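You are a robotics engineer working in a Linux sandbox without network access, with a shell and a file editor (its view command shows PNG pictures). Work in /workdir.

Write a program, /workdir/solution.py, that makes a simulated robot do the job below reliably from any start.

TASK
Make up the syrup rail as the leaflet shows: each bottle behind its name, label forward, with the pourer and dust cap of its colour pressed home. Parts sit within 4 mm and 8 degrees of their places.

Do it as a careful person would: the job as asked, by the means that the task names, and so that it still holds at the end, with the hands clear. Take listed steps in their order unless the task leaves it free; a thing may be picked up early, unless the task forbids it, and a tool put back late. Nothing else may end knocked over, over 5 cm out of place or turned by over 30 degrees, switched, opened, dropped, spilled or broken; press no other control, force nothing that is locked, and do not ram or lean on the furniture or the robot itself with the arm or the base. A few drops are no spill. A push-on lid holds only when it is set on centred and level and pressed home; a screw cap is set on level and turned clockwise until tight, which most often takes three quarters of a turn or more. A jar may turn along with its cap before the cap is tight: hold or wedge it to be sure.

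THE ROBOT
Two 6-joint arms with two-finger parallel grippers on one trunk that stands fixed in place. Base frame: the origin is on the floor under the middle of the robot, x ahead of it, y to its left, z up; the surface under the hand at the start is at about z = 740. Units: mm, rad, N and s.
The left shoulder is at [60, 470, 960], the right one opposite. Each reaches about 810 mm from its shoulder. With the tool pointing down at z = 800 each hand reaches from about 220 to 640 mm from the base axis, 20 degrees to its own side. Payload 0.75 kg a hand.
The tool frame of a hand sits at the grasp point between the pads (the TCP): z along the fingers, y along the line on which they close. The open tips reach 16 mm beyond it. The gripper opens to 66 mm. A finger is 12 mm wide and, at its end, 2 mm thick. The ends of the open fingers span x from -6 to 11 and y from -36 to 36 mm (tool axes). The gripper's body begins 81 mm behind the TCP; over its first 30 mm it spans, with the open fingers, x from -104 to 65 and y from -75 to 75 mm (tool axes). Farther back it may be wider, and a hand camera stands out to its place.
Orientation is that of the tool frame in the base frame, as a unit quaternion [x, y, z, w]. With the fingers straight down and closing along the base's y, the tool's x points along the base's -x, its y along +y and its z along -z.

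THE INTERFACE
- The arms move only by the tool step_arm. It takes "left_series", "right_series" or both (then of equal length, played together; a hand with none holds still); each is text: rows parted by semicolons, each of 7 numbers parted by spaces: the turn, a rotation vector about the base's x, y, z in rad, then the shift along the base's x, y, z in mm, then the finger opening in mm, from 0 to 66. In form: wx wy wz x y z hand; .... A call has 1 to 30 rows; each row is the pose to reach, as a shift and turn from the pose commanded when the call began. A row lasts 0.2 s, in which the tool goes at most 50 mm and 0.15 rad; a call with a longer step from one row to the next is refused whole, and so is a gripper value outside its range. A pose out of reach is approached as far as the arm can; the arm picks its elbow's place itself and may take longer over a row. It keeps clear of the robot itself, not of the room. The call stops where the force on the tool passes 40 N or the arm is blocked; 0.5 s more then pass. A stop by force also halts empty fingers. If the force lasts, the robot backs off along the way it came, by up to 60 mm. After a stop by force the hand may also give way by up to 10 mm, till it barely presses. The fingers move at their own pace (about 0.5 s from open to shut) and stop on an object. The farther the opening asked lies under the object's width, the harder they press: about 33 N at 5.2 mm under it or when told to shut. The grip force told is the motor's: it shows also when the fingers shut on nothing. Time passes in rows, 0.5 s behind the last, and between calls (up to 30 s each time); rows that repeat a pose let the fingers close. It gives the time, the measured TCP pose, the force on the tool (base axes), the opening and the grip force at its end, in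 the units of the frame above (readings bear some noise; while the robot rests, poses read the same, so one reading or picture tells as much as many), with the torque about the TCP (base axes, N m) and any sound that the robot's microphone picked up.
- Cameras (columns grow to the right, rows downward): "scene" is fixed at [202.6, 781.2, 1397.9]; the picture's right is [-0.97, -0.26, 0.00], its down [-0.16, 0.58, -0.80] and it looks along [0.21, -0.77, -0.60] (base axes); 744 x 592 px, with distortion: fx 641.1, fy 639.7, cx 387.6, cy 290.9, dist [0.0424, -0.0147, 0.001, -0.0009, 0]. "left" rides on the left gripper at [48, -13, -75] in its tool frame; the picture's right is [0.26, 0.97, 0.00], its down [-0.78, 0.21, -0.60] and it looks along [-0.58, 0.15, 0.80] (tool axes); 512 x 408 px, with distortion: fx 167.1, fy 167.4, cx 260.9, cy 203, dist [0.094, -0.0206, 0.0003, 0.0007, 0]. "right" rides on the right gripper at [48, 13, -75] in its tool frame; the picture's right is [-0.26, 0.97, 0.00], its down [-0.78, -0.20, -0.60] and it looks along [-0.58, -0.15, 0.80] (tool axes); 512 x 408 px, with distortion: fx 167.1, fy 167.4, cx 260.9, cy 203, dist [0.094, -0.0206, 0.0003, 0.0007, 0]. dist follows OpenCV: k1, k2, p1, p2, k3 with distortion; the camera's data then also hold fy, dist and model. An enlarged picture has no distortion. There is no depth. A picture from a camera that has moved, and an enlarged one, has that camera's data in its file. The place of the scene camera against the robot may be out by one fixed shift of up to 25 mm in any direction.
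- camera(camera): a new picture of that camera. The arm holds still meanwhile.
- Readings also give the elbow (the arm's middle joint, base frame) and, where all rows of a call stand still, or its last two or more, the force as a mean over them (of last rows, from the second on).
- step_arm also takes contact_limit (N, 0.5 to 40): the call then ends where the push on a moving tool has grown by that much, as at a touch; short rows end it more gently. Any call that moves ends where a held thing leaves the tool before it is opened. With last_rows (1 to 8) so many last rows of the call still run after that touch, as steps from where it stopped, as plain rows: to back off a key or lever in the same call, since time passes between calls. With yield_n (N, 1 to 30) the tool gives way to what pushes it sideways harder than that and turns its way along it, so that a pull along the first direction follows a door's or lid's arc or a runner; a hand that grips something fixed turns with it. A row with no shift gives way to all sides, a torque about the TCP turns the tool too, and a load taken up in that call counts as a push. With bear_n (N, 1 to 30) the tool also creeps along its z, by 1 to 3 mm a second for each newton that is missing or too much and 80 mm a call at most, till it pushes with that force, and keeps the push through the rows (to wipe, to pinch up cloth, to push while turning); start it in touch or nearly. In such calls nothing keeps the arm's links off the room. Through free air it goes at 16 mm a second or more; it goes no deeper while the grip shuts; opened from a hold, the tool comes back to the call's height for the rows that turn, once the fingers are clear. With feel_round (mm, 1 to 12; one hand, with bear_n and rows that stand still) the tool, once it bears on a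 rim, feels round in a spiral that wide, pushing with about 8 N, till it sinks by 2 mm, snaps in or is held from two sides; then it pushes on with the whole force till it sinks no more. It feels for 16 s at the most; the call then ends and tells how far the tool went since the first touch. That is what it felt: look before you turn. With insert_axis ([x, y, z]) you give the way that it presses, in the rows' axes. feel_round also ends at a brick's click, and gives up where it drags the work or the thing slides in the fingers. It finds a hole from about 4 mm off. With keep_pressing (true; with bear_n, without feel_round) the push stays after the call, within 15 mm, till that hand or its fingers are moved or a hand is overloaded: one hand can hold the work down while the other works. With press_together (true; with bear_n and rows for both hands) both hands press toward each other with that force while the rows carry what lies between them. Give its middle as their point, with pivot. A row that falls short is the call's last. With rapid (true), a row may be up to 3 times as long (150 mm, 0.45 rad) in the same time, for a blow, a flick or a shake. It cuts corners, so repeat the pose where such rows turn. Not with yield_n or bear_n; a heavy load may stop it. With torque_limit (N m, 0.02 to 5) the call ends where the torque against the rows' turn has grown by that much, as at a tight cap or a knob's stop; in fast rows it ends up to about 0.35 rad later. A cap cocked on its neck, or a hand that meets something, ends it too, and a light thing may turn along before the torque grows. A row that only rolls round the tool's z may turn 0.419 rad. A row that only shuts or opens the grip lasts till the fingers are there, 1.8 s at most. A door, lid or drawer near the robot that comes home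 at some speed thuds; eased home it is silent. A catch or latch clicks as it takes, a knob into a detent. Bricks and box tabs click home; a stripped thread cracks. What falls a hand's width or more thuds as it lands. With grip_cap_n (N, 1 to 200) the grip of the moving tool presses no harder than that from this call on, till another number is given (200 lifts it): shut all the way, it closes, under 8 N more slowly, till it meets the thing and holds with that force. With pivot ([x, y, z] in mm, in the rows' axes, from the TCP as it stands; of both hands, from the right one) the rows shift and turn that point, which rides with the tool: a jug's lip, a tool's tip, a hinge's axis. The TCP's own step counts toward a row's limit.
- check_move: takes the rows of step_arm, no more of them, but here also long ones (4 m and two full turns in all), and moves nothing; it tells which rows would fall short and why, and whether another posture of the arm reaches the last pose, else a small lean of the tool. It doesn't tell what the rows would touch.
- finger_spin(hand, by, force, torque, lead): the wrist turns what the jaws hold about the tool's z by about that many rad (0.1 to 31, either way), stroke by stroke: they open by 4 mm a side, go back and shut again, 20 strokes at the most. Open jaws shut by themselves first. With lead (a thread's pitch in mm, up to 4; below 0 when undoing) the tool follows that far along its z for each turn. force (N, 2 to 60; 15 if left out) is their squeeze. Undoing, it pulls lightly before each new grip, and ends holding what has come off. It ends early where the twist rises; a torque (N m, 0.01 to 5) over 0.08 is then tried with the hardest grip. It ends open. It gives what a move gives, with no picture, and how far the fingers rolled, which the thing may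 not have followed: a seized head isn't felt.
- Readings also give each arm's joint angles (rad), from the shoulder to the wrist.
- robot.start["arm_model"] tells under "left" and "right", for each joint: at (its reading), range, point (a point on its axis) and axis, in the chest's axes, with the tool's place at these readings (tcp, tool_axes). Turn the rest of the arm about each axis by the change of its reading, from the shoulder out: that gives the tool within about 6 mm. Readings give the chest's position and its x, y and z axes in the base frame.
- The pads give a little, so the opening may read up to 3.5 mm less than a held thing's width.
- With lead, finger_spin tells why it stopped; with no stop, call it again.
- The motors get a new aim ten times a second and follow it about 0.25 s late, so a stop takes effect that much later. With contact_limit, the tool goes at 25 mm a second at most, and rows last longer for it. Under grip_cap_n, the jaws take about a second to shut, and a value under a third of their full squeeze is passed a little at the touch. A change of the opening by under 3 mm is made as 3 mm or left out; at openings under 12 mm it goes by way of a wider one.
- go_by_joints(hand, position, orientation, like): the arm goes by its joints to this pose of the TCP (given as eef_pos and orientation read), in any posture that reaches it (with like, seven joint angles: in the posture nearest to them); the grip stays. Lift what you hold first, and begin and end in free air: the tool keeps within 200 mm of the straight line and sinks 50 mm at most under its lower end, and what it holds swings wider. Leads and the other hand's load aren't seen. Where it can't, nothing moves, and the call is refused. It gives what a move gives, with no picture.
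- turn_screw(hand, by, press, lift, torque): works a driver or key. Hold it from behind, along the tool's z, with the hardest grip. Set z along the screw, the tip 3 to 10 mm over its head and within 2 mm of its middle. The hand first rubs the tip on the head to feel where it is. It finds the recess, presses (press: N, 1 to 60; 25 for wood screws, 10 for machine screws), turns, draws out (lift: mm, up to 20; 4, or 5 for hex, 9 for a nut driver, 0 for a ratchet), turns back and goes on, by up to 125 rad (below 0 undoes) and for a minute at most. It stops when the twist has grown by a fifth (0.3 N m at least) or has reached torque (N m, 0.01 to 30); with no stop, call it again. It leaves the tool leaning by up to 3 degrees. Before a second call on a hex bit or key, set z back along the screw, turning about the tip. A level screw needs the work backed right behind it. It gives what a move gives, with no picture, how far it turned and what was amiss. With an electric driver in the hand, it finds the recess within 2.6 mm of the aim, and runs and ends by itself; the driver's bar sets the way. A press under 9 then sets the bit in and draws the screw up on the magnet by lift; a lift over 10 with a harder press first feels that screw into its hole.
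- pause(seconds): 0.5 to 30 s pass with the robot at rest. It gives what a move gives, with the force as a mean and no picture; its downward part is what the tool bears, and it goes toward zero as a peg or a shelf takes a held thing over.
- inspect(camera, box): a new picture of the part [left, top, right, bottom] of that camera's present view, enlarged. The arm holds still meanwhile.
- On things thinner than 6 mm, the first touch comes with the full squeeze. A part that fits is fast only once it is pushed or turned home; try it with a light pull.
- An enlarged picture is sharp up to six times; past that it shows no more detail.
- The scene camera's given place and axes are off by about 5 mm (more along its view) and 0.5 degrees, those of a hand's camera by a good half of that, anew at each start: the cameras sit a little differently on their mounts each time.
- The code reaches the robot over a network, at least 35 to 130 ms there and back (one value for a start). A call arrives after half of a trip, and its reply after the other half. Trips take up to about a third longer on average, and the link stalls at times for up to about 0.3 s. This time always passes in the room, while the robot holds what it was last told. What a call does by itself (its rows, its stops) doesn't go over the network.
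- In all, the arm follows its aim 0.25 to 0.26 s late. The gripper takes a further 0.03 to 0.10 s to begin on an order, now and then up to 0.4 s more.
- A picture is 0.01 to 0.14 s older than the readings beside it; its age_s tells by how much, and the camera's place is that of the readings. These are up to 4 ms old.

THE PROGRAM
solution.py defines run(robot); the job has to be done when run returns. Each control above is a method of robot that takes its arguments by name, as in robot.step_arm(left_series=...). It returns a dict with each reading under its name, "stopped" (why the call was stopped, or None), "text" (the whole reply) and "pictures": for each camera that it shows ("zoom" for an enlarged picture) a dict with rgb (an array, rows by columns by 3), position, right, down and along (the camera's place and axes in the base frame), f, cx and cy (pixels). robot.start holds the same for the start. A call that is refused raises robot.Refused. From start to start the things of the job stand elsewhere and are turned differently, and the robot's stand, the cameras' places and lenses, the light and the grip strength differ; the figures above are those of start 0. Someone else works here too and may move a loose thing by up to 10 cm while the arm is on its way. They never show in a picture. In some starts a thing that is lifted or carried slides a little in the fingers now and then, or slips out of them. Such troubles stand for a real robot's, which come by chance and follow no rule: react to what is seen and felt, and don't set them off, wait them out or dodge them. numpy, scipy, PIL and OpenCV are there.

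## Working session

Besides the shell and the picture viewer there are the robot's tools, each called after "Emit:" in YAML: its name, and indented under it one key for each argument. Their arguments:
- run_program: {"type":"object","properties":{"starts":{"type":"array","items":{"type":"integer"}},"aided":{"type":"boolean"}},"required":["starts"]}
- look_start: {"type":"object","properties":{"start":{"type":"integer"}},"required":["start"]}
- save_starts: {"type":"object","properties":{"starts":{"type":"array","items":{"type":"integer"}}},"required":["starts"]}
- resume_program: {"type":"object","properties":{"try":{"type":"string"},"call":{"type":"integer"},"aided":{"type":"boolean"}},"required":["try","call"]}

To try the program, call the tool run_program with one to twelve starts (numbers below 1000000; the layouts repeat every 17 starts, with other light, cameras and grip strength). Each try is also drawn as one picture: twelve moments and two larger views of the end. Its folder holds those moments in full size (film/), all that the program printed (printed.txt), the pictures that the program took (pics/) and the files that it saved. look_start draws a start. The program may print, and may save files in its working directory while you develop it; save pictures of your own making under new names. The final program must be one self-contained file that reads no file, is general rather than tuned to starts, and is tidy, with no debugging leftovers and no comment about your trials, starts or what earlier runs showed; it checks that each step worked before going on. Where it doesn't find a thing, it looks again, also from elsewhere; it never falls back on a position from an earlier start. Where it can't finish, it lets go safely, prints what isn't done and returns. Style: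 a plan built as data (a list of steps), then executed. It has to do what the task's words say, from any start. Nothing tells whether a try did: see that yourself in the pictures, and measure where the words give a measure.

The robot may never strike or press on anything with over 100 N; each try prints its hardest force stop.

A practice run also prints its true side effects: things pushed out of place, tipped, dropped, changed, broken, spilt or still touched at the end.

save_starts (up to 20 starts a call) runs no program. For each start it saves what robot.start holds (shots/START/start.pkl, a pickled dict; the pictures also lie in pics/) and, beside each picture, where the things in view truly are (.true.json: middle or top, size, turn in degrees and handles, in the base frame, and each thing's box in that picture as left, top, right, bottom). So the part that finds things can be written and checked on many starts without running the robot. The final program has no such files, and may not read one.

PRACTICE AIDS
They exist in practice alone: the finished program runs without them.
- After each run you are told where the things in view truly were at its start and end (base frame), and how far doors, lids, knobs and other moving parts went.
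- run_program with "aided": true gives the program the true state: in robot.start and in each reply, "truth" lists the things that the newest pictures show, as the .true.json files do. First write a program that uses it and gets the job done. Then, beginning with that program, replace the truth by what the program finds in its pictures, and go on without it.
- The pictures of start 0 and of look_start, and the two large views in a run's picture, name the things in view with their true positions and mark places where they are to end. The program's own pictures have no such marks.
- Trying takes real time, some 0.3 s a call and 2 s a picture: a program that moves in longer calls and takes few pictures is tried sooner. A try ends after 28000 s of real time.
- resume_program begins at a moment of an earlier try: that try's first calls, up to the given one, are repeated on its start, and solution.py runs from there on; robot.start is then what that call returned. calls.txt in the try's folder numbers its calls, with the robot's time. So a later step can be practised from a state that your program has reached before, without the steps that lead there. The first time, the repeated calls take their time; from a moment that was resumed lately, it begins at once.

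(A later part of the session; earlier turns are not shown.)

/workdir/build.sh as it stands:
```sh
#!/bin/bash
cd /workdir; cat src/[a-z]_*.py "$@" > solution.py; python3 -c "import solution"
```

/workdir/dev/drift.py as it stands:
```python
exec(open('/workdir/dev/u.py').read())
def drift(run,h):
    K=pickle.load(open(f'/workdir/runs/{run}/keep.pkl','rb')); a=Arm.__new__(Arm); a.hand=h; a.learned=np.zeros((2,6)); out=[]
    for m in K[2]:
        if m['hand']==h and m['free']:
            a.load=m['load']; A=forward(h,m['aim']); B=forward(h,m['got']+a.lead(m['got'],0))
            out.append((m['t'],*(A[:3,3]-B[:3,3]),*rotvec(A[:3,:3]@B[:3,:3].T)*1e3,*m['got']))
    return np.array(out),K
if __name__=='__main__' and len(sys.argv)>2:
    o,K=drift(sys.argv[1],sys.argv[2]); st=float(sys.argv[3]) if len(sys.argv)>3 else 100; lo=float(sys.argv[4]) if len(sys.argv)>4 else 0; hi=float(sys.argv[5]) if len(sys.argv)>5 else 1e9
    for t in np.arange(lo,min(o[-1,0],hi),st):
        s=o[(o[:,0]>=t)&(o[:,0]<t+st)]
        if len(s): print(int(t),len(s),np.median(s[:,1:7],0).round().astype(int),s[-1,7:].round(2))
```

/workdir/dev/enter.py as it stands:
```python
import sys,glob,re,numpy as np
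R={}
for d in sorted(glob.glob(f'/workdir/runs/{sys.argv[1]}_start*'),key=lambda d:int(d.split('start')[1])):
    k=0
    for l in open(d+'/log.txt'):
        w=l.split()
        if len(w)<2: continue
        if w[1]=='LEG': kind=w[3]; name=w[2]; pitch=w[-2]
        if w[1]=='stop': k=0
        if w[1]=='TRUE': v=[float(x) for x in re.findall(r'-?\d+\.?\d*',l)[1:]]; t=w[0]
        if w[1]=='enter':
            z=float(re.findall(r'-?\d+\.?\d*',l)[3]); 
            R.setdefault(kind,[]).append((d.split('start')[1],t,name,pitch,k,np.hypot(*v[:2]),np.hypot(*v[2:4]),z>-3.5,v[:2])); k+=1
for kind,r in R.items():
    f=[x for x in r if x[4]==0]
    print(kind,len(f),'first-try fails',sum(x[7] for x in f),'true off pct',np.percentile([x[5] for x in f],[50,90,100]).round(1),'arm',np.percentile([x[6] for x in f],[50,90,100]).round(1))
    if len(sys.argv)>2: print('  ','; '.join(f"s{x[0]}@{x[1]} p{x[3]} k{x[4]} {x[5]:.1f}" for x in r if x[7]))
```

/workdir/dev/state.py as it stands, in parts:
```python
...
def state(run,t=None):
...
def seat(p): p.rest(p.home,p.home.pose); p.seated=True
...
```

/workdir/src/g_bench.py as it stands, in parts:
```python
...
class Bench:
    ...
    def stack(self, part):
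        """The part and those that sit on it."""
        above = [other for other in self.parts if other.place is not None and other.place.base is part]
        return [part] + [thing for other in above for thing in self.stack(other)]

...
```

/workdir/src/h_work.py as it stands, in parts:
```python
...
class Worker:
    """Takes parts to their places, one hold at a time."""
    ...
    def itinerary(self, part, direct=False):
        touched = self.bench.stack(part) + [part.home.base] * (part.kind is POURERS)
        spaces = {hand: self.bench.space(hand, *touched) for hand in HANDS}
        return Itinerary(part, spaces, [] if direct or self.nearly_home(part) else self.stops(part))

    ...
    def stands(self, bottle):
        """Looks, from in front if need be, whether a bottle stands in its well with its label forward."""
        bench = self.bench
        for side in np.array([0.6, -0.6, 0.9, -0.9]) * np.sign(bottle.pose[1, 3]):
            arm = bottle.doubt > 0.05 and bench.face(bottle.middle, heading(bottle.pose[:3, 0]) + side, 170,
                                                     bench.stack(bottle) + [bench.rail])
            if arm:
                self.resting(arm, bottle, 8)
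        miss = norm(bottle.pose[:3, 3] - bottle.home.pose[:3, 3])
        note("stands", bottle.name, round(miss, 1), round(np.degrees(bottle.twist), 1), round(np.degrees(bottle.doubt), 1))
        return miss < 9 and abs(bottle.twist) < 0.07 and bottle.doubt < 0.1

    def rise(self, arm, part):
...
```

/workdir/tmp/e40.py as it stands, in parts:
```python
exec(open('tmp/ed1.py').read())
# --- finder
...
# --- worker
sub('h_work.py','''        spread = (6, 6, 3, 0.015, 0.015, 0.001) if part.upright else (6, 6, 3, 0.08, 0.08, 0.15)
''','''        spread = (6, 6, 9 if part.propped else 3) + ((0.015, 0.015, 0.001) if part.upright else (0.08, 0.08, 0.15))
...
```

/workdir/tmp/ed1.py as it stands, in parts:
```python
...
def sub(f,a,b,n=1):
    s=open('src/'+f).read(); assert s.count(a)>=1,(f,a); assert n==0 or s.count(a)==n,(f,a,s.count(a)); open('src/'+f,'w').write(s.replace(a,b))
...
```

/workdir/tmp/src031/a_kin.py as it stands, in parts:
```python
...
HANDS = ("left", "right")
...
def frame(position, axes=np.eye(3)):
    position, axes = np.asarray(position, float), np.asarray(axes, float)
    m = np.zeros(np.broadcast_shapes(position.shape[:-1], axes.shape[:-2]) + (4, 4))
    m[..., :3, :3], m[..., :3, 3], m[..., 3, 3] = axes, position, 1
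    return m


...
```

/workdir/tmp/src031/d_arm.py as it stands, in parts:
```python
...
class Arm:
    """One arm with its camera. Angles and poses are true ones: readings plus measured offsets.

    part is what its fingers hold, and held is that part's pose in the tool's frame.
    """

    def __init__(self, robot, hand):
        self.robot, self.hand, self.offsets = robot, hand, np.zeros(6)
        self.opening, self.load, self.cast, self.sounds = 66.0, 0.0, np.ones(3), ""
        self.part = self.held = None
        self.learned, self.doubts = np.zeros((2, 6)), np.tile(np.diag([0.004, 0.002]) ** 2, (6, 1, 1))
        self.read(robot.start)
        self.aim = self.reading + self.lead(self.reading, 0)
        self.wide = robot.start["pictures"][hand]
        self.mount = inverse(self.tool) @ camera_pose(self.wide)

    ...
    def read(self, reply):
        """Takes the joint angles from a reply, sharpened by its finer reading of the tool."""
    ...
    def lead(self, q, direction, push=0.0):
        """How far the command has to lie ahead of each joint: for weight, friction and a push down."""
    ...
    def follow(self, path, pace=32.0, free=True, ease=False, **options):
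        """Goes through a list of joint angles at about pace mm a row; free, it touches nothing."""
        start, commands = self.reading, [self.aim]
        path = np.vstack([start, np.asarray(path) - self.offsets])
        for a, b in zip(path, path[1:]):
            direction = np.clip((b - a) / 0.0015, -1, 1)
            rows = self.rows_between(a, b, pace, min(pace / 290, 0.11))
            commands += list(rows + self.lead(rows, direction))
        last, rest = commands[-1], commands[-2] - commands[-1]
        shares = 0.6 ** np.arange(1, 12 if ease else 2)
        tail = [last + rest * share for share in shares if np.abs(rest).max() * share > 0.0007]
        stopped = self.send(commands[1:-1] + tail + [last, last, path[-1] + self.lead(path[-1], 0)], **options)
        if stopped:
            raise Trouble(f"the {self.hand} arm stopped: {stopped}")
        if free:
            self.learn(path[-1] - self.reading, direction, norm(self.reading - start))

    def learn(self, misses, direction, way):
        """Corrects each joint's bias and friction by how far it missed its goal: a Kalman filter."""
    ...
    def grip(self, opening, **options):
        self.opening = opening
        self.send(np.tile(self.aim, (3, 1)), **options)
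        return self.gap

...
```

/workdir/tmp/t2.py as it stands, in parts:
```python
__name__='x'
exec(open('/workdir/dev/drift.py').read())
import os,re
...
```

```bash
cd /workdir && cat > tmp/t3.py <<'E'
__name__='x'
exec(open('/workdir/dev/drift.py').read())
import os,re
for d in sorted(glob.glob('/workdir/runs/029_start*'))+sorted(glob.glob('/workdir/runs/032_start*')):
    s=''
    for h in HANDS:
        o,K=drift(os.path.basename(d),h); n=len(o)
        s+=f' {h[0]} first4 {o[:4,1:7].mean(0).round().astype(int)} all {np.median(o[:,1:7],0).round().astype(int)} end {np.median(o[-n//4:,1:4],0).round().astype(int)}'
    print(os.path.basename(d)[-2:],re.sub(' +',' ',s))
E
OMP_NUM_THREADS=1 python3 tmp/t3.py
```

```text
39  l first4 [-1 0 2 -5 4 -1] all [ 0 1 2 -5 1 -2] end [0 1 2] r first4 [ 0 -1 1 6 4 1] all [ 0 -1 2 4 4 2] end [ 0 -1 3]
40  l first4 [ 1 0 2 -4 0 0] all [ 0 0 3 -3 -2 -3] end [-1 0 3] r first4 [1 0 3 4 2 0] all [0 0 3 5 0 1] end [1 0 4]
41  l first4 [ 0 0 3 -4 4 0] all [ 0 0 2 -3 1 -2] end [0 0 2] r first4 [0 0 1 4 1 1] all [-1 0 3 4 0 1] end [-1 0 3]
42  l first4 [ 0 0 3 -3 2 1] all [ 0 1 2 -4 1 -2] end [2 1 2] r first4 [0 0 1 5 0 3] all [ 0 0 1 3 -2 0] end [0 0 1]
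43  l first4 [ 0 0 2 -2 5 -5] all [ 0 1 2 -4 1 -4] end [0 1 2] r first4 [-1 0 2 6 -1 1] all [ 0 0 2 4 -1 2] end [0 0 3]
44  l first4 [ 0 0 2 -5 4 -2] all [ 0 0 2 -4 3 -1] end [0 0 3] r first4 [0 0 2 4 0 1] all [ 0 -1 2 4 0 1] end [ 0 -1 2]
45  l first4 [ 0 0 3 -5 3 -1] all [ 0 0 3 -5 -2 -1] end [ 0 -1 4] r first4 [ 0 0 2 3 -2 0] all [ 0 0 3 4 -3 0] end [0 0 3]
46  l first4 [ 0 0 2 -3 5 0] all [ 0 0 3 -3 0 -2] end [0 0 4] r first4 [-1 1 1 6 1 1] all [0 0 2 4 1 1] end [0 0 3]
47  l first4 [ 0 0 3 -3 3 -1] all [ 0 0 3 -3 1 -3] end [0 0 3] r first4 [-1 0 1 6 1 1] all [ 0 0 2 4 -2 0] end [0 0 2]
48  l first4 [ 0 0 3 -6 3 0] all [ 0 0 3 -4 1 -1] end [0 0 4] r first4 [0 0 2 5 0 0] all [ 0 0 2 4 -1 2] end [0 0 2]
49  l first4 [ 0 0 2 -4 3 -2] all [ 0 1 4 -4 -3 -3] end [1 1 9] r first4 [-1 0 1 4 1 1] all [-1 0 2 5 0 1] end [0 1 9]
50  l first4 [ 0 0 1 -4 4 -2] all [ 0 0 2 -3 2 -2] end [0 0 3] r first4 [1 0 1 5 0 0] all [ 0 0 2 3 -2 0] end [0 1 2]
51  l first4 [ 0 0 2 -5 1 0] all [ 0 0 2 -4 0 -2] end [0 0 2] r first4 [0 0 2 4 2 0] all [0 0 3 3 1 2] end [0 0 3]
52  l first4 [ 0 0 1 -3 2 1] all [ 0 0 3 -3 1 -1] end [ 0 -1 4] r first4 [0 0 2 6 2 1] all [ 0 0 2 4 -1 2] end [0 0 3]
53  l first4 [-1 0 2 -4 3 0] all [ 0 1 3 -6 2 -2] end [0 1 4] r first4 [0 0 2 4 2 0] all [ 0 0 3 5 -1 2] end [0 1 3]
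56  l first4 [ 0 0 2 -4 2 -1] all [ 3 0 13 -9 -15 -2] end [12 0 14] r first4 [1 0 2 5 1 1] all [ 0 -1 4 3 -3 4] end [ 0 0 11]
58  l first4 [-1 -1 3 -6 1 -2] all [ 0 0 3 -3 0 -2] end [0 0 4] r first4 [-1 0 3 5 0 2] all [ 0 0 3 4 -2 2] end [0 0 3]
59  l first4 [ 1 -1 2 -6 2 -2] all [ 0 0 3 -4 -1 -2] end [0 1 4] r first4 [ 0 0 2 4 -2 1] all [ 0 0 2 2 -3 1] end [1 0 2]
60  l first4 [ 0 0 3 -4 0 -1] all [ 0 0 2 -4 1 -2] end [0 0 2] r first4 [ 0 0 2 6 -2 3] all [ 0 0 3 3 -4 2] end [0 0 2]
63  l first4 [ 0 0 2 -4 2 -1] all [ 0 0 3 -3 1 -2] end [0 0 4] r first4 [-1 0 1 3 0 1] all [-1 0 1 4 -1 1] end [-2 1 2]
```

```bash
cd /workdir && python3 - <<'E'
exec(open('tmp/ed1.py').read())
sub('d_arm.py','''        self.aim = self.reading + self.lead(self.reading, 0)
        self.wide''','''        self.aim, self.adrift = self.reading + self.lead(self.reading, 0), []
        self.wide''')
sub('d_arm.py','''                self.aim = self.reading + self.lead(self.reading, 0)
                return''','''                self.aim, self.adrift = self.reading + self.lead(self.reading, 0), [1 / 4, 1 / 3, 1 / 2, 1]
                return''')
sub('d_arm.py','''        if free:
            self.learn(''','''        if free and self.adrift:
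            self.aim = self.aim - self.adrift.pop() * (path[-1] - self.reading)
        elif free:
            self.learn(''')
sub('d_arm.py','''    part is what its fingers hold, and held is that part's pose in the tool's frame.
''','''    part is what its fingers hold, and held is that part's pose in the tool's frame. aim is the last command;
    a stop resets it, so the misses of the next moves correct it, by the shares in adrift.
''')
E
cat > tmp/t4.py <<'E'
exec(open('/workdir/dev/state.py').read())
for run in('032_start60','032_start56','029_start39'):
    b=state(run,0)
    for p in b.parts: seat(p)
    w=Worker(b)
    for p in b.parts[::3]:
        way=w.itinerary(p); print(run,p.name,round(way.cost,1),way.hand,way.grip.pitch)
E
OMP_NUM_THREADS=1 python3 tmp/t4.py; dev/lg 032_start60 "stands honey"; dev/lg 032_start56 -A12 "^2529 stands"
```

```text
032_start60 mint bottle 5.1 left 0.75
032_start60 honey bottle 16.2 right 0.75
032_start60 berry bottle 5.7 right 0.75
032_start60 violet bottle 5.3 right 0.5
032_start60 orgeat bottle 4.1 right 0.5
032_start56 mint bottle 4.0 left 0.5
032_start56 honey bottle 5.4 left 0.5
032_start56 berry bottle 5.4 left 0.5
032_start56 violet bottle 5.5 right 0.75
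032_start56 orgeat bottle 4.0 right 0.5
029_start39 mint bottle 4.0 left 0.5
029_start39 honey bottle 5.3 left 0
029_start39 berry bottle 5.4 left 0.5
029_start39 violet bottle 5.5 right 0.75
029_start39 orgeat bottle 4.0 right 0.5
716 stands honeyB 2.0 -0.1 0.6 
1415 stands honeyB 3.6 -4.1 2.6 
1453 stands honeyB 4.6 -4.1 1.6 
1492 stands honeyB 4.4 -3.6 2.1 
2529 stands mintB 3.0 4.8 1.6 
2529 sits greenP 0.99 0.99 [0. 0.1 0.1] True #261
2529 sits greenC 0.99 1.0 [0.3 0.1 0.4] True #262
2531 rest honeyB 0.89 0.57 [-1.4 0.4 0.9] #263
2531 label 76 [-0.5 2.1 180.] 
2531 stands honeyB 2.2 3.3 2.1 
2531 sits yellowP 0.84 1.0 [-0.1 0.2 0.2] True #264
2531 sits yellowC 0.99 1.0 [0.4 0.3 0.3] True #265
2534 rest berryB 0.91 0.58 [-1. 0.2 -0.7] #266
2534 label 75 [2.5 2.1 180.] 
2534 stands berryB 2.0 2.3 2.1 
2534 sits redP 0.92 0.92 [-0.1 -0.1 -0.1] True #267
2534 sits redC 0.96 0.97 [0.6 0.5 0.2] True #268
```

```bash
cd /workdir && python3 - <<'E'
exec(open('tmp/ed1.py').read())
sub('h_work.py','''        return miss < 9 and abs(bottle.twist) < 0.07 and bottle.doubt < 0.1
''','''        bare = bench.stack(bottle) == [bottle]
        return miss < 9 and abs(bottle.twist) < (0.07 if bare else 0.12) and bottle.doubt < 0.1
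''')
E
./build.sh dev/note.py
```

```text
(no output)
```

Emit:
run_program:
  starts: [18,22,28,29,32,42,49,55,56,54,57,61]
  aided: true

```text
start 18: the program ran to its end; ended at 1277 s after 740 calls; force stops 0; side effects: none; picture: runs/033_start18/film.png
truly, at the start (base frame, mm): bottle rail middle [572.0, -42.0, 756.0], turned -76.0 degrees; mint bottle middle [664.0, -423.0, 810.0], turned -43.0 degrees; honey bottle middle [693.0, 209.0, 810.0], turned -144.0 degrees; berry bottle middle [529.0, -310.0, 810.0], turned -130.0 degrees; violet bottle middle [582.0, 288.0, 810.0], turned -111.0 degrees; orgeat bottle middle [575.0, 205.0, 810.0], turned -91.0 degrees; green pourer middle [407.0, -295.0, 779.0], turned -90.0 degrees; green dust cap middle [517.0, 198.0, 756.0], turned -67.0 degrees; yellow pourer middle [404.0, -69.0, 753.0], turned -132.0 degrees; yellow dust cap middle [470.0, 307.0, 756.0], turned -63.0 degrees; red pourer middle [407.0, -345.0, 779.0], turned -90.0 degrees; red dust cap middle [380.0, 12.0, 748.0], turned -156.0 degrees; purple pourer middle [406.0, -195.0, 779.0], turned -90.0 degrees; purple dust cap middle [446.0, 239.0, 756.0], turned -89.0 degrees; blue pourer middle [407.0, -245.0, 779.0], turned -90.0 degrees; blue dust cap middle [436.0, 110.0, 756.0], turned -111.0 degrees
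truly, at the end (base frame, mm): bottle rail middle [572.0, -42.0, 756.0], turned -76.0 degrees; mint bottle middle [535.0, 101.0, 820.0], turned -76.0 degrees; honey bottle middle [554.0, 30.0, 820.0], turned -75.0 degrees; berry bottle middle [572.0, -41.0, 820.0], turned -73.0 degrees; violet bottle middle [590.0, -114.0, 820.0], turned -77.0 degrees; orgeat bottle middle [608.0, -186.0, 820.0], turned -75.0 degrees; green pourer middle [535.0, 101.0, 904.0], turned 46.0 degrees; green dust cap middle [535.0, 101.0, 926.0], turned -52.0 degrees; yellow pourer middle [554.0, 30.0, 904.0], turned -151.0 degrees; yellow dust cap middle [554.0, 30.0, 926.0], turned 42.0 degrees; red pourer middle [572.0, -41.0, 904.0], turned -163.0 degrees; red dust cap middle [572.0, -41.0, 926.0], turned 179.0 degrees; purple pourer middle [590.0, -114.0, 904.0], turned -137.0 degrees; purple dust cap middle [590.0, -114.0, 926.0], turned -137.0 degrees; blue pourer middle [608.0, -186.0, 904.0], turned 30.0 degrees; blue dust cap middle [608.0, -186.0, 926.0], turned -128.0 degrees
Done: find the rail and measure the arms
Done: stand each bottle behind its name
Done: press the pourers into the bottles
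Done: press the dust caps onto the pourers
Done: look the rail over
Done: take the hands clear

start 22: the program ran to its end; ended at 1126 s after 638 calls; force stops 0; side effects: none; picture: runs/033_start22/film.png
truly, at the start (base frame, mm): bottle rail middle [486.0, 63.0, 756.0], turned -93.0 degrees; mint bottle middle [476.0, -306.0, 810.0], turned 14.0 degrees; honey bottle middle [588.0, 360.0, 810.0], turned -153.0 degrees; berry bottle middle [653.0, -214.0, 810.0], turned -146.0 degrees; violet bottle middle [396.0, 436.0, 810.0], turned -63.0 degrees; orgeat bottle middle [509.0, 308.0, 810.0], turned -96.0 degrees; green pourer middle [377.0, -76.0, 779.0], turned -90.0 degrees; green dust cap middle [411.0, 342.0, 748.0], turned -172.0 degrees; yellow pourer middle [378.0, 74.0, 779.0], turned -90.0 degrees; yellow dust cap middle [477.0, 394.0, 748.0], turned 28.0 degrees; red pourer middle [377.0, -126.0, 779.0], turned -90.0 degrees; red dust cap middle [348.0, 150.0, 756.0], turned -91.0 degrees; purple pourer middle [378.0, 24.0, 779.0], turned -90.0 degrees; purple dust cap middle [339.0, 288.0, 756.0], turned -118.0 degrees; blue pourer middle [378.0, -26.0, 779.0], turned -90.0 degrees; blue dust cap middle [406.0, 248.0, 748.0], turned -58.0 degrees
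truly, at the end (base frame, mm): bottle rail middle [486.0, 63.0, 756.0], turned -93.0 degrees; mint bottle middle [495.0, 211.0, 820.0], turned -94.0 degrees; honey bottle middle [491.0, 136.0, 820.0], turned -94.0 degrees; berry bottle middle [486.0, 62.0, 820.0], turned -94.0 degrees; violet bottle middle [482.0, -11.0, 820.0], turned -94.0 degrees; orgeat bottle middle [478.0, -86.0, 820.0], turned -92.0 degrees; red pourer middle [486.0, 62.0, 904.0], turned -33.0 degrees; red dust cap middle [486.0, 62.0, 926.0], turned -94.0 degrees; blue pourer middle [478.0, -86.0, 904.0], turned -123.0 degrees; blue dust cap middle [478.0, -86.0, 926.0], turned 170.0 degrees; ring arm middle [381.0, -770.0, 753.0], turned -170.0 degrees
Done: find the rail and measure the arms
Done: stand each bottle behind its name
Done: press the pourers into the bottles
Done: press the dust caps onto the pourers
Done: look the rail over
Done: take the hands clear

start 28: the program ran to its end; ended at 1173 s after 688 calls; force stops 0; side effects: none; picture: runs/033_start28/film.png
truly, at the start (base frame, mm): bottle rail middle [479.0, -95.0, 756.0], turned -95.0 degrees; mint bottle middle [475.0, -383.0, 810.0], turned 49.0 degrees; honey bottle middle [602.0, 166.0, 810.0], turned -97.0 degrees; berry bottle middle [596.0, -293.0, 810.0], turned -107.0 degrees; violet bottle middle [499.0, 282.0, 810.0], turned -86.0 degrees; orgeat bottle middle [484.0, 183.0, 810.0], turned -105.0 degrees; green pourer middle [373.0, -287.0, 779.0], turned -90.0 degrees; green dust cap middle [334.0, 116.0, 748.0], turned 82.0 degrees; yellow pourer middle [373.0, -137.0, 779.0], turned -90.0 degrees; yellow dust cap middle [374.0, 110.0, 756.0], turned -108.0 degrees;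 red pourer middle [373.0, -337.0, 779.0], turned -90.0 degrees; red dust cap middle [385.0, -37.0, 748.0], turned 61.0 degrees; purple pourer middle [373.0, -187.0, 779.0], turned -90.0 degrees; purple dust cap middle [380.0, 178.0, 756.0], turned -93.0 degrees; blue pourer middle [373.0, -237.0, 779.0], turned -90.0 degrees; blue dust cap middle [336.0, -57.0, 756.0], turned -79.0 degrees
truly, at the end (base frame, mm): bottle rail middle [478.0, -95.0, 756.0], turned -95.0 degrees; mint bottle middle [490.0, 52.0, 820.0], turned -94.0 degrees; honey bottle middle [484.0, -20.0, 820.0], turned -93.0 degrees; berry bottle middle [479.0, -94.0, 820.0], turned -95.0 degrees; violet bottle middle [472.0, -169.0, 820.0], turned -93.0 degrees; orgeat bottle middle [467.0, -243.0, 820.0], turned -96.0 degrees; green pourer middle [490.0, 52.0, 904.0], turned -3.0 degrees; green dust cap middle [490.0, 52.0, 926.0], turned -165.0 degrees; yellow dust cap middle [484.0, -20.0, 926.0], turned -34.0 degrees; red dust cap middle [479.0, -94.0, 926.0], turned 160.0 degrees; purple dust cap middle [472.0, -169.0, 926.0], turned -113.0 degrees; blue pourer middle [467.0, -243.0, 904.0], turned -140.0 degrees; blue dust cap middle [467.0, -243.0, 926.0], turned -114.0 degrees; rubber seal middle [405.0, 715.0, 755.0], turned -90.0 degrees; pourer block middle [369.0, -239.0, 749.0], turned -89.0 degrees; water globe middle [550.0, 720.0, 795.0], turned -90.0 degrees
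Done: find the rail and measure the arms
Trouble: the left arm stopped: stopped in row 5 (left hand): the held thing left the tool; the commanded pose is now the measured one.
Done: stand each bottle behind its name
Done: press the pourers into the bottles
Done: press the dust caps onto the pourers
Done: look the rail over
Done: take the hands clear

start 29: the program ran to its end; ended at 1147 s after 640 calls; force stops 0; side effects: none; picture: runs/033_start29/film.png
truly, at the start (base frame, mm): bottle rail middle [534.0, -101.0, 756.0], turned -98.0 degrees; mint bottle middle [601.0, -474.0, 810.0], turned -57.0 degrees; honey bottle middle [564.0, 171.0, 810.0], turned -130.0 degrees; berry bottle middle [588.0, -385.0, 810.0], turned -110.0 degrees; violet bottle middle [411.0, 303.0, 810.0], turned -41.0 degrees; orgeat bottle middle [453.0, 216.0, 810.0], turned 64.0 degrees; green pourer middle [373.0, -342.0, 779.0], turned -76.0 degrees; green dust cap middle [339.0, 96.0, 756.0], turned -97.0 degrees; yellow pourer middle [364.0, -91.0, 753.0], turned 159.0 degrees; yellow dust cap middle [341.0, 198.0, 756.0], turned -117.0 degrees; red pourer middle [385.0, -390.0, 779.0], turned -76.0 degrees; red dust cap middle [429.0, 45.0, 748.0], turned -22.0 degrees; purple pourer middle [350.0, -245.0, 779.0], turned -76.0 degrees; purple dust cap middle [471.0, 123.0, 756.0], turned -75.0 degrees; blue pourer middle [362.0, -293.0, 779.0], turned -76.0 degrees; blue dust cap middle [433.0, -12.0, 748.0], turned -157.0 degrees
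truly, at the end (base frame, mm): bottle rail middle [534.0, -101.0, 756.0], turned -98.0 degrees; mint bottle middle [555.0, 45.0, 820.0], turned -96.0 degrees; honey bottle middle [544.0, -29.0, 820.0], turned -99.0 degrees; berry bottle middle [535.0, -101.0, 820.0], turned -98.0 degrees; violet bottle middle [524.0, -174.0, 820.0], turned -96.0 degrees; orgeat bottle middle [513.0, -248.0, 820.0], turned -99.0 degrees; green pourer middle [555.0, 45.0, 904.0], turned 68.0 degrees; green dust cap middle [555.0, 45.0, 926.0], turned 1.0 degrees; yellow pourer middle [544.0, -29.0, 904.0], turned -175.0 degrees; yellow dust cap middle [544.0, -29.0, 926.0], turned 9.0 degrees; red pourer middle [535.0, -101.0, 904.0], turned -128.0 degrees; red dust cap middle [535.0, -101.0, 926.0], turned 156.0 degrees; purple pourer middle [524.0, -174.0, 904.0], turned -113.0 degrees; purple dust cap middle [524.0, -174.0, 926.0], turned -129.0 degrees; blue pourer middle [513.0, -248.0, 904.0], turned 22.0 degrees; blue dust cap middle [513.0, -248.0, 926.0], turned -70.0 degrees
Done: find the rail and measure the arms
Done: stand each bottle behind its name
Done: press the pourers into the bottles
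Done: press the dust caps onto the pourers
Done: look the rail over
Done: take the hands clear

start 32: the program ran to its end; ended at 1292 s after 706 calls; force stops 0; side effects: none; picture: runs/033_start32/film.png
truly, at the start (base frame, mm): bottle rail middle [534.0, -141.0, 756.0], turned -105.0 degrees; mint bottle middle [560.0, -474.0, 810.0], turned -68.0 degrees; honey bottle middle [559.0, 159.0, 810.0], turned 60.0 degrees; berry bottle middle [697.0, -380.0, 810.0], turned 110.0 degrees; violet bottle middle [531.0, 265.0, 810.0], turned 7.0 degrees; orgeat bottle middle [466.0, 142.0, 810.0], turned -41.0 degrees; green pourer middle [364.0, -298.0, 779.0], turned -91.0 degrees; green dust cap middle [410.0, 20.0, 748.0], turned 135.0 degrees; yellow pourer middle [367.0, -148.0, 779.0], turned -91.0 degrees; yellow dust cap middle [381.0, 184.0, 756.0], turned -101.0 degrees; red pourer middle [364.0, -348.0, 779.0], turned -91.0 degrees; red dust cap middle [367.0, -83.0, 756.0], turned -117.0 degrees; purple pourer middle [366.0, -198.0, 779.0], turned -91.0 degrees; purple dust cap middle [340.0, 113.0, 756.0], turned -100.0 degrees; blue pourer middle [365.0, -248.0, 779.0], turned -91.0 degrees; blue dust cap middle [411.0, -41.0, 756.0], turned -53.0 degrees
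truly, at the end (base frame, mm): bottle rail middle [534.0, -141.0, 756.0], turned -105.0 degrees; mint bottle middle [572.0, 2.0, 820.0], turned -101.0 degrees; honey bottle middle [554.0, -69.0, 820.0], turned -103.0 degrees; berry bottle middle [535.0, -142.0, 820.0], turned -104.0 degrees; violet bottle middle [516.0, -213.0, 820.0], turned -106.0 degrees; orgeat bottle middle [497.0, -285.0, 820.0], turned -107.0 degrees; green pourer middle [572.0, 2.0, 904.0], turned 16.0 degrees; green dust cap middle [572.0, 2.0, 926.0], turned 163.0 degrees; yellow pourer middle [554.0, -69.0, 904.0], turned -178.0 degrees; yellow dust cap middle [554.0, -69.0, 926.0], turned -8.0 degrees; red pourer middle [535.0, -142.0, 904.0], turned -136.0 degrees; red dust cap middle [535.0, -142.0, 926.0], turned -133.0 degrees; purple pourer middle [516.0, -213.0, 904.0], turned -135.0 degrees; purple dust cap middle [516.0, -213.0, 926.0], turned -130.0 degrees; blue pourer middle [497.0, -285.0, 904.0], turned -136.0 degrees; blue dust cap middle [497.0, -285.0, 926.0], turned -69.0 degrees
Done: find the rail and measure the arms
Done: stand each bottle behind its name
Done: press the pourers into the bottles
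Done: press the dust caps onto the pourers
Done: look the rail over
Done: take the hands clear

start 42: the program ran to its end; ended at 1125 s after 647 calls; force stops 0; side effects: none; picture: runs/033_start42/film.png
truly, at the start (base frame, mm): bottle rail middle [516.0, -143.0, 756.0], turned -87.0 degrees; mint bottle middle [523.0, -475.0, 810.0], turned -85.0 degrees; honey bottle middle [688.0, 113.0, 810.0], turned -97.0 degrees; berry bottle middle [616.0, -424.0, 810.0], turned -36.0 degrees; violet bottle middle [567.0, 236.0, 810.0], turned -78.0 degrees; orgeat bottle middle [606.0, 123.0, 810.0], turned -72.0 degrees; green pourer middle [411.0, -398.0, 779.0], turned -84.0 degrees; green dust cap middle [498.0, 109.0, 748.0], turned 45.0 degrees; yellow pourer middle [396.0, -248.0, 779.0], turned -84.0 degrees; yellow dust cap middle [466.0, 184.0, 748.0], turned 33.0 degrees; red pourer middle [416.0, -447.0, 779.0], turned -84.0 degrees; red dust cap middle [375.0, -72.0, 756.0], turned -78.0 degrees; purple pourer middle [401.0, -298.0, 779.0], turned -84.0 degrees; purple dust cap middle [437.0, 105.0, 756.0], turned -79.0 degrees; blue pourer middle [406.0, -348.0, 779.0], turned -84.0 degrees; blue dust cap middle [433.0, -127.0, 756.0], turned -71.0 degrees
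truly, at the end (base frame, mm): bottle rail middle [516.0, -143.0, 756.0], turned -87.0 degrees; mint bottle middle [509.0, 5.0, 820.0], turned -87.0 degrees; honey bottle middle [512.0, -70.0, 820.0], turned -87.0 degrees; berry bottle middle [517.0, -143.0, 820.0], turned -88.0 degrees; violet bottle middle [520.0, -217.0, 820.0], turned -87.0 degrees; orgeat bottle middle [523.0, -291.0, 820.0], turned -89.0 degrees; green pourer middle [509.0, 5.0, 904.0], turned 16.0 degrees; green dust cap middle [509.0, 5.0, 926.0], turned 92.0 degrees; yellow pourer middle [512.0, -70.0, 904.0], turned 33.0 degrees; yellow dust cap middle [512.0, -70.0, 926.0], turned 135.0 degrees; red pourer middle [517.0, -143.0, 904.0], turned -117.0 degrees; red dust cap middle [517.0, -143.0, 926.0], turned -91.0 degrees; purple pourer middle [520.0, -217.0, 904.0], turned 31.0 degrees; purple dust cap middle [520.0, -217.0, 926.0], turned -79.0 degrees; blue pourer middle [523.0, -291.0, 904.0], turned 31.0 degrees; blue dust cap middle [523.0, -291.0, 926.0], turned -59.0 degrees
Done: find the rail and measure the arms
Done: stand each bottle behind its name
Done: press the pourers into the bottles
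Done: press the dust caps onto the pourers
Done: look the rail over
Done: take the hands clear

start 49: the program ran to its end; ended at 1174 s after 647 calls; force stops 0; side effects: none; picture: runs/033_start49/film.png
truly, at the start (base frame, mm): bottle rail middle [534.0, -141.0, 756.0], turned -105.0 degrees; mint bottle middle [560.0, -474.0, 810.0], turned -68.0 degrees; honey bottle middle [559.0, 159.0, 810.0], turned 60.0 degrees; berry bottle middle [697.0, -380.0, 810.0], turned 110.0 degrees; violet bottle middle [531.0, 265.0, 810.0], turned 7.0 degrees; orgeat bottle middle [466.0, 142.0, 810.0], turned -41.0 degrees; green pourer middle [364.0, -298.0, 779.0], turned -91.0 degrees; green dust cap middle [410.0, 20.0, 748.0], turned 135.0 degrees; yellow pourer middle [367.0, -148.0, 779.0], turned -91.0 degrees; yellow dust cap middle [381.0, 184.0, 756.0], turned -101.0 degrees; red pourer middle [364.0, -348.0, 779.0], turned -91.0 degrees; red dust cap middle [367.0, -83.0, 756.0], turned -117.0 degrees; purple pourer middle [366.0, -198.0, 779.0], turned -91.0 degrees; purple dust cap middle [340.0, 113.0, 756.0], turned -100.0 degrees; blue pourer middle [365.0, -248.0, 779.0], turned -91.0 degrees; blue dust cap middle [411.0, -41.0, 756.0], turned -53.0 degrees
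truly, at the end (base frame, mm): bottle rail middle [534.0, -141.0, 756.0], turned -105.0 degrees; mint bottle middle [572.0, 3.0, 820.0], turned -104.0 degrees; honey bottle middle [553.0, -70.0, 820.0], turned -108.0 degrees; berry bottle middle [535.0, -141.0, 820.0], turned -105.0 degrees; violet bottle middle [516.0, -213.0, 820.0], turned -104.0 degrees; orgeat bottle middle [497.0, -285.0, 820.0], turned -106.0 degrees; green pourer middle [572.0, 3.0, 904.0], turned -16.0 degrees; green dust cap middle [572.0, 3.0, 926.0], turned 108.0 degrees; yellow pourer middle [553.0, -70.0, 904.0], turned 13.0 degrees; yellow dust cap middle [553.0, -70.0, 926.0], turned -12.0 degrees; red pourer middle [535.0, -141.0, 904.0], turned -120.0 degrees; red dust cap middle [535.0, -141.0, 926.0], turned -133.0 degrees; purple pourer middle [516.0, -213.0, 904.0], turned -134.0 degrees; purple dust cap middle [516.0, -213.0, 926.0], turned -130.0 degrees; blue pourer middle [497.0, -285.0, 904.0], turned -135.0 degrees; blue dust cap middle [497.0, -285.0, 926.0], turned -68.0 degrees
Done: find the rail and measure the arms
Done: stand each bottle behind its name
Done: press the pourers into the bottles
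Done: press the dust caps onto the pourers
Done: look the rail over
Done: take the hands clear

start 55: the program ran to its end; ended at 1209 s after 689 calls; force stops 0; side effects: none; picture: runs/033_start55/film.png
truly, at the start (base frame, mm): bottle rail middle [504.0, -25.0, 756.0], turned -104.0 degrees; mint bottle middle [469.0, -435.0, 810.0], turned -133.0 degrees; honey bottle middle [679.0, 207.0, 810.0], turned -129.0 degrees; berry bottle middle [525.0, -338.0, 810.0], turned -104.0 degrees; violet bottle middle [618.0, 321.0, 810.0], turned -53.0 degrees; orgeat bottle middle [458.0, 254.0, 810.0], turned 122.0 degrees; green pourer middle [373.0, -270.0, 779.0], turned -93.0 degrees; green dust cap middle [327.0, 123.0, 756.0], turned -66.0 degrees; yellow pourer middle [380.0, -120.0, 779.0], turned -93.0 degrees; yellow dust cap middle [395.0, 260.0, 756.0], turned -119.0 degrees; red pourer middle [370.0, -320.0, 779.0], turned -93.0 degrees; red dust cap middle [380.0, 21.0, 748.0], turned -115.0 degrees; purple pourer middle [378.0, -170.0, 779.0], turned -93.0 degrees; purple dust cap middle [392.0, 181.0, 756.0], turned -84.0 degrees; blue pourer middle [375.0, -220.0, 779.0], turned -93.0 degrees; blue dust cap middle [387.0, 113.0, 756.0], turned -108.0 degrees
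truly, at the end (base frame, mm): bottle rail middle [505.0, -25.0, 756.0], turned -104.0 degrees; mint bottle middle [541.0, 118.0, 820.0], turned -102.0 degrees; honey bottle middle [523.0, 47.0, 820.0], turned -107.0 degrees; berry bottle middle [506.0, -25.0, 820.0], turned -105.0 degrees; violet bottle middle [488.0, -97.0, 820.0], turned -108.0 degrees; orgeat bottle middle [470.0, -168.0, 820.0], turned -104.0 degrees; green pourer middle [541.0, 118.0, 904.0], turned 63.0 degrees; green dust cap middle [541.0, 118.0, 926.0], turned 26.0 degrees; yellow pourer middle [523.0, 47.0, 904.0], turned -90.0 degrees; yellow dust cap middle [523.0, 47.0, 926.0], turned 124.0 degrees; red pourer middle [506.0, -25.0, 904.0], turned 61.0 degrees; red dust cap middle [506.0, -25.0, 926.0], turned 171.0 degrees; purple pourer middle [488.0, -97.0, 904.0], turned -109.0 degrees; purple dust cap middle [488.0, -97.0, 926.0], turned -12.0 degrees; blue pourer middle [470.0, -168.0, 904.0], turned -135.0 degrees; blue dust cap middle [470.0, -168.0, 926.0], turned -169.0 degrees
Done: find the rail and measure the arms
Done: stand each bottle behind its name
Done: press the pourers into the bottles
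Done: press the dust caps onto the pourers
Done: look the rail over
Done: take the hands clear

start 56: the program ran to its end; ended at 1105 s after 614 calls; force stops 0; side effects: none; picture: runs/033_start56/film.png
truly, at the start (base frame, mm): bottle rail middle [486.0, 63.0, 756.0], turned -93.0 degrees; mint bottle middle [476.0, -306.0, 810.0], turned 14.0 degrees; honey bottle middle [588.0, 360.0, 810.0], turned -153.0 degrees; berry bottle middle [653.0, -214.0, 810.0], turned -146.0 degrees; violet bottle middle [396.0, 436.0, 810.0], turned -63.0 degrees; orgeat bottle middle [509.0, 308.0, 810.0], turned -96.0 degrees; green pourer middle [377.0, -76.0, 779.0], turned -90.0 degrees; green dust cap middle [411.0, 342.0, 748.0], turned -172.0 degrees; yellow pourer middle [378.0, 74.0, 779.0], turned -90.0 degrees; yellow dust cap middle [477.0, 394.0, 748.0], turned 28.0 degrees; red pourer middle [377.0, -126.0, 779.0], turned -90.0 degrees; red dust cap middle [348.0, 150.0, 756.0], turned -91.0 degrees; purple pourer middle [378.0, 24.0, 779.0], turned -90.0 degrees; purple dust cap middle [339.0, 288.0, 756.0], turned -118.0 degrees; blue pourer middle [378.0, -26.0, 779.0], turned -90.0 degrees; blue dust cap middle [406.0, 248.0, 748.0], turned -58.0 degrees
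truly, at the end (base frame, mm): bottle rail middle [486.0, 63.0, 756.0], turned -93.0 degrees; mint bottle middle [495.0, 209.0, 820.0], turned -93.0 degrees; honey bottle middle [490.0, 136.0, 820.0], turned -94.0 degrees; berry bottle middle [486.0, 62.0, 820.0], turned -93.0 degrees; violet bottle middle [483.0, -12.0, 820.0], turned -95.0 degrees; orgeat bottle middle [478.0, -85.0, 820.0], turned -94.0 degrees; green pourer middle [495.0, 209.0, 904.0], turned -63.0 degrees; green dust cap middle [495.0, 209.0, 926.0], turned 89.0 degrees; yellow pourer middle [490.0, 136.0, 904.0], turned -63.0 degrees; yellow dust cap middle [490.0, 136.0, 926.0], turned -139.0 degrees; red pourer middle [486.0, 62.0, 904.0], turned -64.0 degrees; red dust cap middle [486.0, 62.0, 926.0], turned -93.0 degrees; purple pourer middle [483.0, -12.0, 904.0], turned -65.0 degrees; purple dust cap middle [483.0, -12.0, 926.0], turned -32.0 degrees; blue pourer middle [478.0, -85.0, 904.0], turned -125.0 degrees; blue dust cap middle [478.0, -85.0, 926.0], turned 141.0 degrees
Done: find the rail and measure the arms
Done: stand each bottle behind its name
Done: press the pourers into the bottles
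Done: press the dust caps onto the pourers
Done: look the rail over
Done: take the hands clear

start 54: the program ran to its end; ended at 1291 s after 729 calls; force stops 0; side effects: none; picture: runs/033_start54/film.png
truly, at the start (base frame, mm): bottle rail middle [549.0, 3.0, 756.0], turned -94.0 degrees; mint bottle middle [477.0, -353.0, 810.0], turned -68.0 degrees; honey bottle middle [598.0, 260.0, 810.0], turned -125.0 degrees; berry bottle middle [667.0, -221.0, 810.0], turned -165.0 degrees; violet bottle middle [602.0, 369.0, 810.0], turned -78.0 degrees; orgeat bottle middle [500.0, 307.0, 810.0], turned -103.0 degrees; green pourer middle [428.0, -206.0, 779.0], turned -88.0 degrees; green dust cap middle [463.0, 158.0, 756.0], turned -128.0 degrees; yellow pourer middle [421.0, -56.0, 779.0], turned -88.0 degrees; yellow dust cap middle [479.0, 247.0, 756.0], turned -113.0 degrees; red pourer middle [430.0, -256.0, 779.0], turned -88.0 degrees; red dust cap middle [400.0, 15.0, 748.0], turned -134.0 degrees; purple pourer middle [423.0, -106.0, 779.0], turned -88.0 degrees; purple dust cap middle [429.0, 262.0, 748.0], turned 114.0 degrees; blue pourer middle [426.0, -156.0, 779.0], turned -88.0 degrees; blue dust cap middle [369.0, 141.0, 756.0], turned -86.0 degrees
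truly, at the end (base frame, mm): bottle rail middle [550.0, 2.0, 756.0], turned -94.0 degrees; mint bottle middle [560.0, 150.0, 820.0], turned -92.0 degrees; honey bottle middle [555.0, 76.0, 820.0], turned -97.0 degrees; berry bottle middle [550.0, 2.0, 820.0], turned -93.0 degrees; violet bottle middle [545.0, -71.0, 820.0], turned -92.0 degrees; orgeat bottle middle [541.0, -145.0, 820.0], turned -93.0 degrees; green pourer middle [560.0, 150.0, 904.0], turned -46.0 degrees; green dust cap middle [560.0, 150.0, 926.0], turned -161.0 degrees; yellow pourer middle [555.0, 76.0, 904.0], turned -65.0 degrees; yellow dust cap middle [555.0, 76.0, 926.0], turned -167.0 degrees; red pourer middle [550.0, 2.0, 904.0], turned -170.0 degrees; red dust cap middle [550.0, 2.0, 926.0], turned -166.0 degrees; purple pourer middle [545.0, -71.0, 904.0], turned -155.0 degrees; purple dust cap middle [545.0, -71.0, 926.0], turned 142.0 degrees; blue pourer middle [541.0, -145.0, 904.0], turned -138.0 degrees; blue dust cap middle [541.0, -145.0, 926.0], turned -104.0 degrees
Done: find the rail and measure the arms
Done: stand each bottle behind its name
Done: press the pourers into the bottles
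Done: press the dust caps onto the pourers
Done: look the rail over
Done: take the hands clear

start 57: the program ran to its end; ended at 1301 s after 748 calls; force stops 0; side effects: none; picture: runs/033_start57/film.png
truly, at the start (base frame, mm): bottle rail middle [531.0, 25.0, 756.0], turned -91.0 degrees; mint bottle middle [598.0, -368.0, 810.0], turned -22.0 degrees; honey bottle middle [642.0, 211.0, 810.0], turned -135.0 degrees; berry bottle middle [462.0, -306.0, 810.0], turned -116.0 degrees; violet bottle middle [552.0, 290.0, 810.0], turned -61.0 degrees; orgeat bottle middle [436.0, 318.0, 810.0], turned -92.0 degrees; green pourer middle [371.0, -143.0, 779.0], turned -79.0 degrees; green dust cap middle [334.0, 193.0, 748.0], turned -138.0 degrees; yellow pourer middle [342.0, 4.0, 779.0], turned -79.0 degrees; yellow dust cap middle [330.0, 323.0, 756.0], turned -124.0 degrees; red pourer middle [381.0, -192.0, 779.0], turned -79.0 degrees; red dust cap middle [332.0, 93.0, 748.0], turned 170.0 degrees; purple pourer middle [352.0, -45.0, 779.0], turned -79.0 degrees; purple dust cap middle [377.0, 257.0, 748.0], turned -148.0 degrees; blue pourer middle [362.0, -94.0, 779.0], turned -79.0 degrees; blue dust cap middle [378.0, 103.0, 756.0], turned -65.0 degrees
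truly, at the end (base frame, mm): bottle rail middle [531.0, 25.0, 756.0], turned -91.0 degrees; mint bottle middle [534.0, 172.0, 820.0], turned -91.0 degrees; honey bottle middle [533.0, 98.0, 820.0], turned -92.0 degrees; berry bottle middle [531.0, 25.0, 820.0], turned -90.0 degrees; violet bottle middle [529.0, -49.0, 820.0], turned -94.0 degrees; orgeat bottle middle [529.0, -123.0, 820.0], turned -91.0 degrees; green pourer middle [534.0, 172.0, 904.0], turned -75.0 degrees; green dust cap middle [534.0, 172.0, 926.0], turned 93.0 degrees; yellow pourer middle [533.0, 98.0, 904.0], turned -44.0 degrees; yellow dust cap middle [533.0, 98.0, 926.0], turned 100.0 degrees; red pourer middle [531.0, 25.0, 904.0], turned -2.0 degrees; red dust cap middle [531.0, 25.0, 926.0], turned -177.0 degrees; purple pourer middle [529.0, -49.0, 904.0], turned -93.0 degrees; purple dust cap middle [529.0, -49.0, 926.0], turned 164.0 degrees; blue pourer middle [529.0, -123.0, 904.0], turned -135.0 degrees; blue dust cap middle [529.0, -123.0, 926.0], turned -63.0 degrees
Done: find the rail and measure the arms
Trying another place, because the berry bottle does not go into its place.
Done: stand each bottle behind its name
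Done: press the pourers into the bottles
Done: press the dust caps onto the pourers
Done: look the rail over
Done: take the hands clear

start 61: the program ran to its end; ended at 1140 s after 655 calls; force stops 0; side effects: none; picture: runs/033_start61/film.png
truly, at the start (base frame, mm): bottle rail middle [470.0, -75.0, 756.0], turned -105.0 degrees; mint bottle middle [399.0, -478.0, 810.0], turned -61.0 degrees; honey bottle middle [544.0, 194.0, 810.0], turned 76.0 degrees; berry bottle middle [516.0, -370.0, 810.0], turned 97.0 degrees; violet bottle middle [390.0, 274.0, 810.0], turned -35.0 degrees; orgeat bottle middle [410.0, 181.0, 810.0], turned -87.0 degrees; green pourer middle [330.0, -339.0, 779.0], turned -83.0 degrees; green dust cap middle [275.0, 103.0, 756.0], turned -64.0 degrees; yellow pourer middle [317.0, -103.0, 753.0], turned 149.0 degrees; yellow dust cap middle [344.0, 110.0, 756.0], turned -85.0 degrees; red pourer middle [336.0, -388.0, 779.0], turned -83.0 degrees; red dust cap middle [273.0, -29.0, 756.0], turned -65.0 degrees; purple pourer middle [318.0, -240.0, 779.0], turned -83.0 degrees; purple dust cap middle [271.0, 167.0, 756.0], turned -99.0 degrees; blue pourer middle [324.0, -289.0, 779.0], turned -83.0 degrees; blue dust cap middle [322.0, -33.0, 756.0], turned -88.0 degrees
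truly, at the end (base frame, mm): bottle rail middle [470.0, -75.0, 756.0], turned -105.0 degrees; mint bottle middle [508.0, 69.0, 820.0], turned -104.0 degrees; honey bottle middle [488.0, -3.0, 820.0], turned -103.0 degrees; berry bottle middle [470.0, -75.0, 820.0], turned -106.0 degrees; violet bottle middle [452.0, -146.0, 820.0], turned -104.0 degrees; orgeat bottle middle [434.0, -218.0, 820.0], turned -105.0 degrees; green pourer middle [508.0, 69.0, 904.0], turned 31.0 degrees; green dust cap middle [508.0, 69.0, 926.0], turned -4.0 degrees; yellow pourer middle [488.0, -3.0, 904.0], turned -179.0 degrees; yellow dust cap middle [488.0, -3.0, 926.0], turned -100.0 degrees; red pourer middle [470.0, -75.0, 904.0], turned -120.0 degrees; red dust cap middle [470.0, -75.0, 926.0], turned -112.0 degrees; purple pourer middle [452.0, -146.0, 904.0], turned 44.0 degrees; purple dust cap middle [452.0, -146.0, 926.0], turned -131.0 degrees; blue pourer middle [434.0, -218.0, 904.0], turned -120.0 degrees; blue dust cap middle [434.0, -218.0, 926.0], turned -73.0 degrees
Done: find the rail and measure the arms
Done: stand each bottle behind its name
Done: press the pourers into the bottles
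Done: press the dust caps onto the pourers
Done: look the rail over
Done: take the hands clear
```

```bash
cd /workdir; python3 dev/verdict.py 033; python3 dev/enter.py 033 | tail -3; OMP_NUM_THREADS=1 python3 dev/drift.py 033_start28 left 150; dev/lg 033_start57 "LEG berry|TROUBLE|TRUE|enter|target rail" | grep -A24 "LEG berry" | sed -E 's/(enter \[[^]]*\]).*/\1/' | head -40
```

```text
033_start18 yaw [0, 1, 3, -1, 1] ok snaps 10 legs 21 enterfail 2 slid 0 gone 0 trouble 0 [('1277', '1785')]
033_start22 yaw [-1, -1, -1, -1, 1] ok snaps 10 legs 16 enterfail 3 slid 0 gone 0 trouble 0 [('1126', '1649')]
033_start28 yaw [1, 2, 0, 2, -1] ok snaps 10 legs 20 enterfail 1 slid 1 gone 0 trouble 1 [('1173', '1666')]
033_start29 yaw [2, -1, 0, 2, -1] ok snaps 10 legs 18 enterfail 0 slid 1 gone 0 trouble 0 [('1146', '1599')]
033_start32 yaw [4, 2, 1, -1, -2] ok snaps 10 legs 20 enterfail 2 slid 0 gone 0 trouble 0 [('1292', '1768')]
033_start42 yaw [0, 0, -1, 0, -2] ok snaps 10 legs 18 enterfail 2 slid 0 gone 0 trouble 0 [('1125', '1581')]
033_start49 yaw [1, -3, 0, 1, -1] ok snaps 10 legs 19 enterfail 0 slid 0 gone 0 trouble 0 [('1174', '1659')]
033_start54 yaw [2, -3, 1, 2, 1] ok snaps 10 legs 19 enterfail 3 slid 2 gone 0 trouble 0 [('1291', '1799')]
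033_start55 yaw [2, -3, -1, -4, 0] ok snaps 10 legs 19 enterfail 3 slid 1 gone 0 trouble 0 [('1209', '1723')]
033_start56 yaw [0, -1, 0, -2, -1] ok snaps 10 legs 16 enterfail 1 slid 0 gone 0 trouble 0 [('1105', '1616')]
033_start57 yaw [0, -1, 1, -3, 0] ok snaps 10 legs 18 enterfail 8 slid 0 gone 0 trouble 1 [('1301', '1831')]
033_start61 yaw [1, 2, -1, 1, 0] ok snaps 10 legs 18 enterfail 2 slid 0 gone 0 trouble 0 [('1140', '1635')]
bottle 64 first-try fails 17 true off pct [1.7 2.9 5.8] arm [1.  2.2 3.2]
pourer 62 first-try fails 1 true off pct [1.  1.4 2.2] arm [0.5 1.2 1.7]
dust 60 first-try fails 0 true off pct [1.  1.5 2.2] arm [0.5 1.1 1.9]
0 12 [ 0  0  3 -4 -2 -1] [-0.13 -0.45  1.94  0.01  1.55 -0.13]
150 20 [-1  0  2 -5  0 -2] [ 0.94  0.44  1.65 -0.13  0.54  0.29]
300 1 [ 0  1  1 -5  3 -1] [-0.13 -0.46  1.96  0.03  1.52 -0.11]
450 38 [-1  0  2 -1  4 -4] [-0.15 -0.45  1.93  0.03  1.54 -0.12]
900 35 [-2 -1  3 -1 -2 -3] [ 1.07  0.78  1.38 -2.4   0.71  2.58]
1050 12 [-1 -2  2 -1  3 -4] [-0.14 -0.45  1.94  0.02  1.52 -0.11]
486 LEG berryB right 0.75 5.9 
518 target rail 1.0 0.12 [-1.4 0.6 -0.7] #60
530 TRUE [1. -1.] arm [-0.1 -0.7] 
534 enter [0.9 -0. 0.4]
539 target rail 1.0 0.13 [0.9 2.3 1.2] #63
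550 TRUE [3. 2.] arm [0.2 -0.3] 
554 enter [0.6 1.3 -1.3]
565 TRUE [3. 0.] arm [1.6 0.7] 
568 enter [-0.6 2.7 -1.6]
581 TRUE [4. 3.] arm [0.9 -1.5] 
584 enter [0.1 0.9 -1.]
596 TRUE [5. 1.] arm [-0.1 0.4] 
600 enter [0.1 1.9 -1.1]
609 TRUE [0. 3.] arm [-0.6 -0.3] 
612 enter [0.9 -0.1 -1.2]
614 TROUBLE the berryB does not go into its place 
627 LEG berryB left 0.5 4.4 
661 target rail 1.0 0.09 [-1. 0.6 -1.1] #76
672 TRUE [-1. 1.] arm [-2. 1.6] 
674 enter [0.8 -0.4 -5.8]
718 TRUE [1. 1.] arm [0.4 0.7] 
720 enter [-0.7 0.9 -6.5]
779 TRUE [0. 0.] arm [-0.4 -0.4] 
781 enter [1.3 0.1 -5.]
830 TRUE [-1. 0.] arm [0.2 0.5] 
832 enter [-0.5 -1.5 -7.7]
895 TRUE [2. 0.] arm [1.6 0.5] 
896 enter [-0.7 0.1 -9.]
950 TRUE [-2. 0.] arm [-0.4 -0.1] 
952 enter [0.4 -1.2 -7.5]
1015 TRUE [0. -1.] arm [-0.4 -1.4] 
1017 enter [1.1 1.1 -6.3]
1073 TRUE [0. 1.] arm [0.1 0.2] 
1074 enter [0.2 0.3 -5.4]
1136 TRUE [0. 0.] arm [0.3 -0.2] 
1138 enter [-0. 0.9 -4.3]
1195 TRUE [0. 0.] arm [0.1 0.2] 
1197 enter [-0. 0.2 -6.4]
1264 TRUE [2. 1.] arm [-0.2 0.7] 
1266 enter [0.1 -0.2 -6.4]
```

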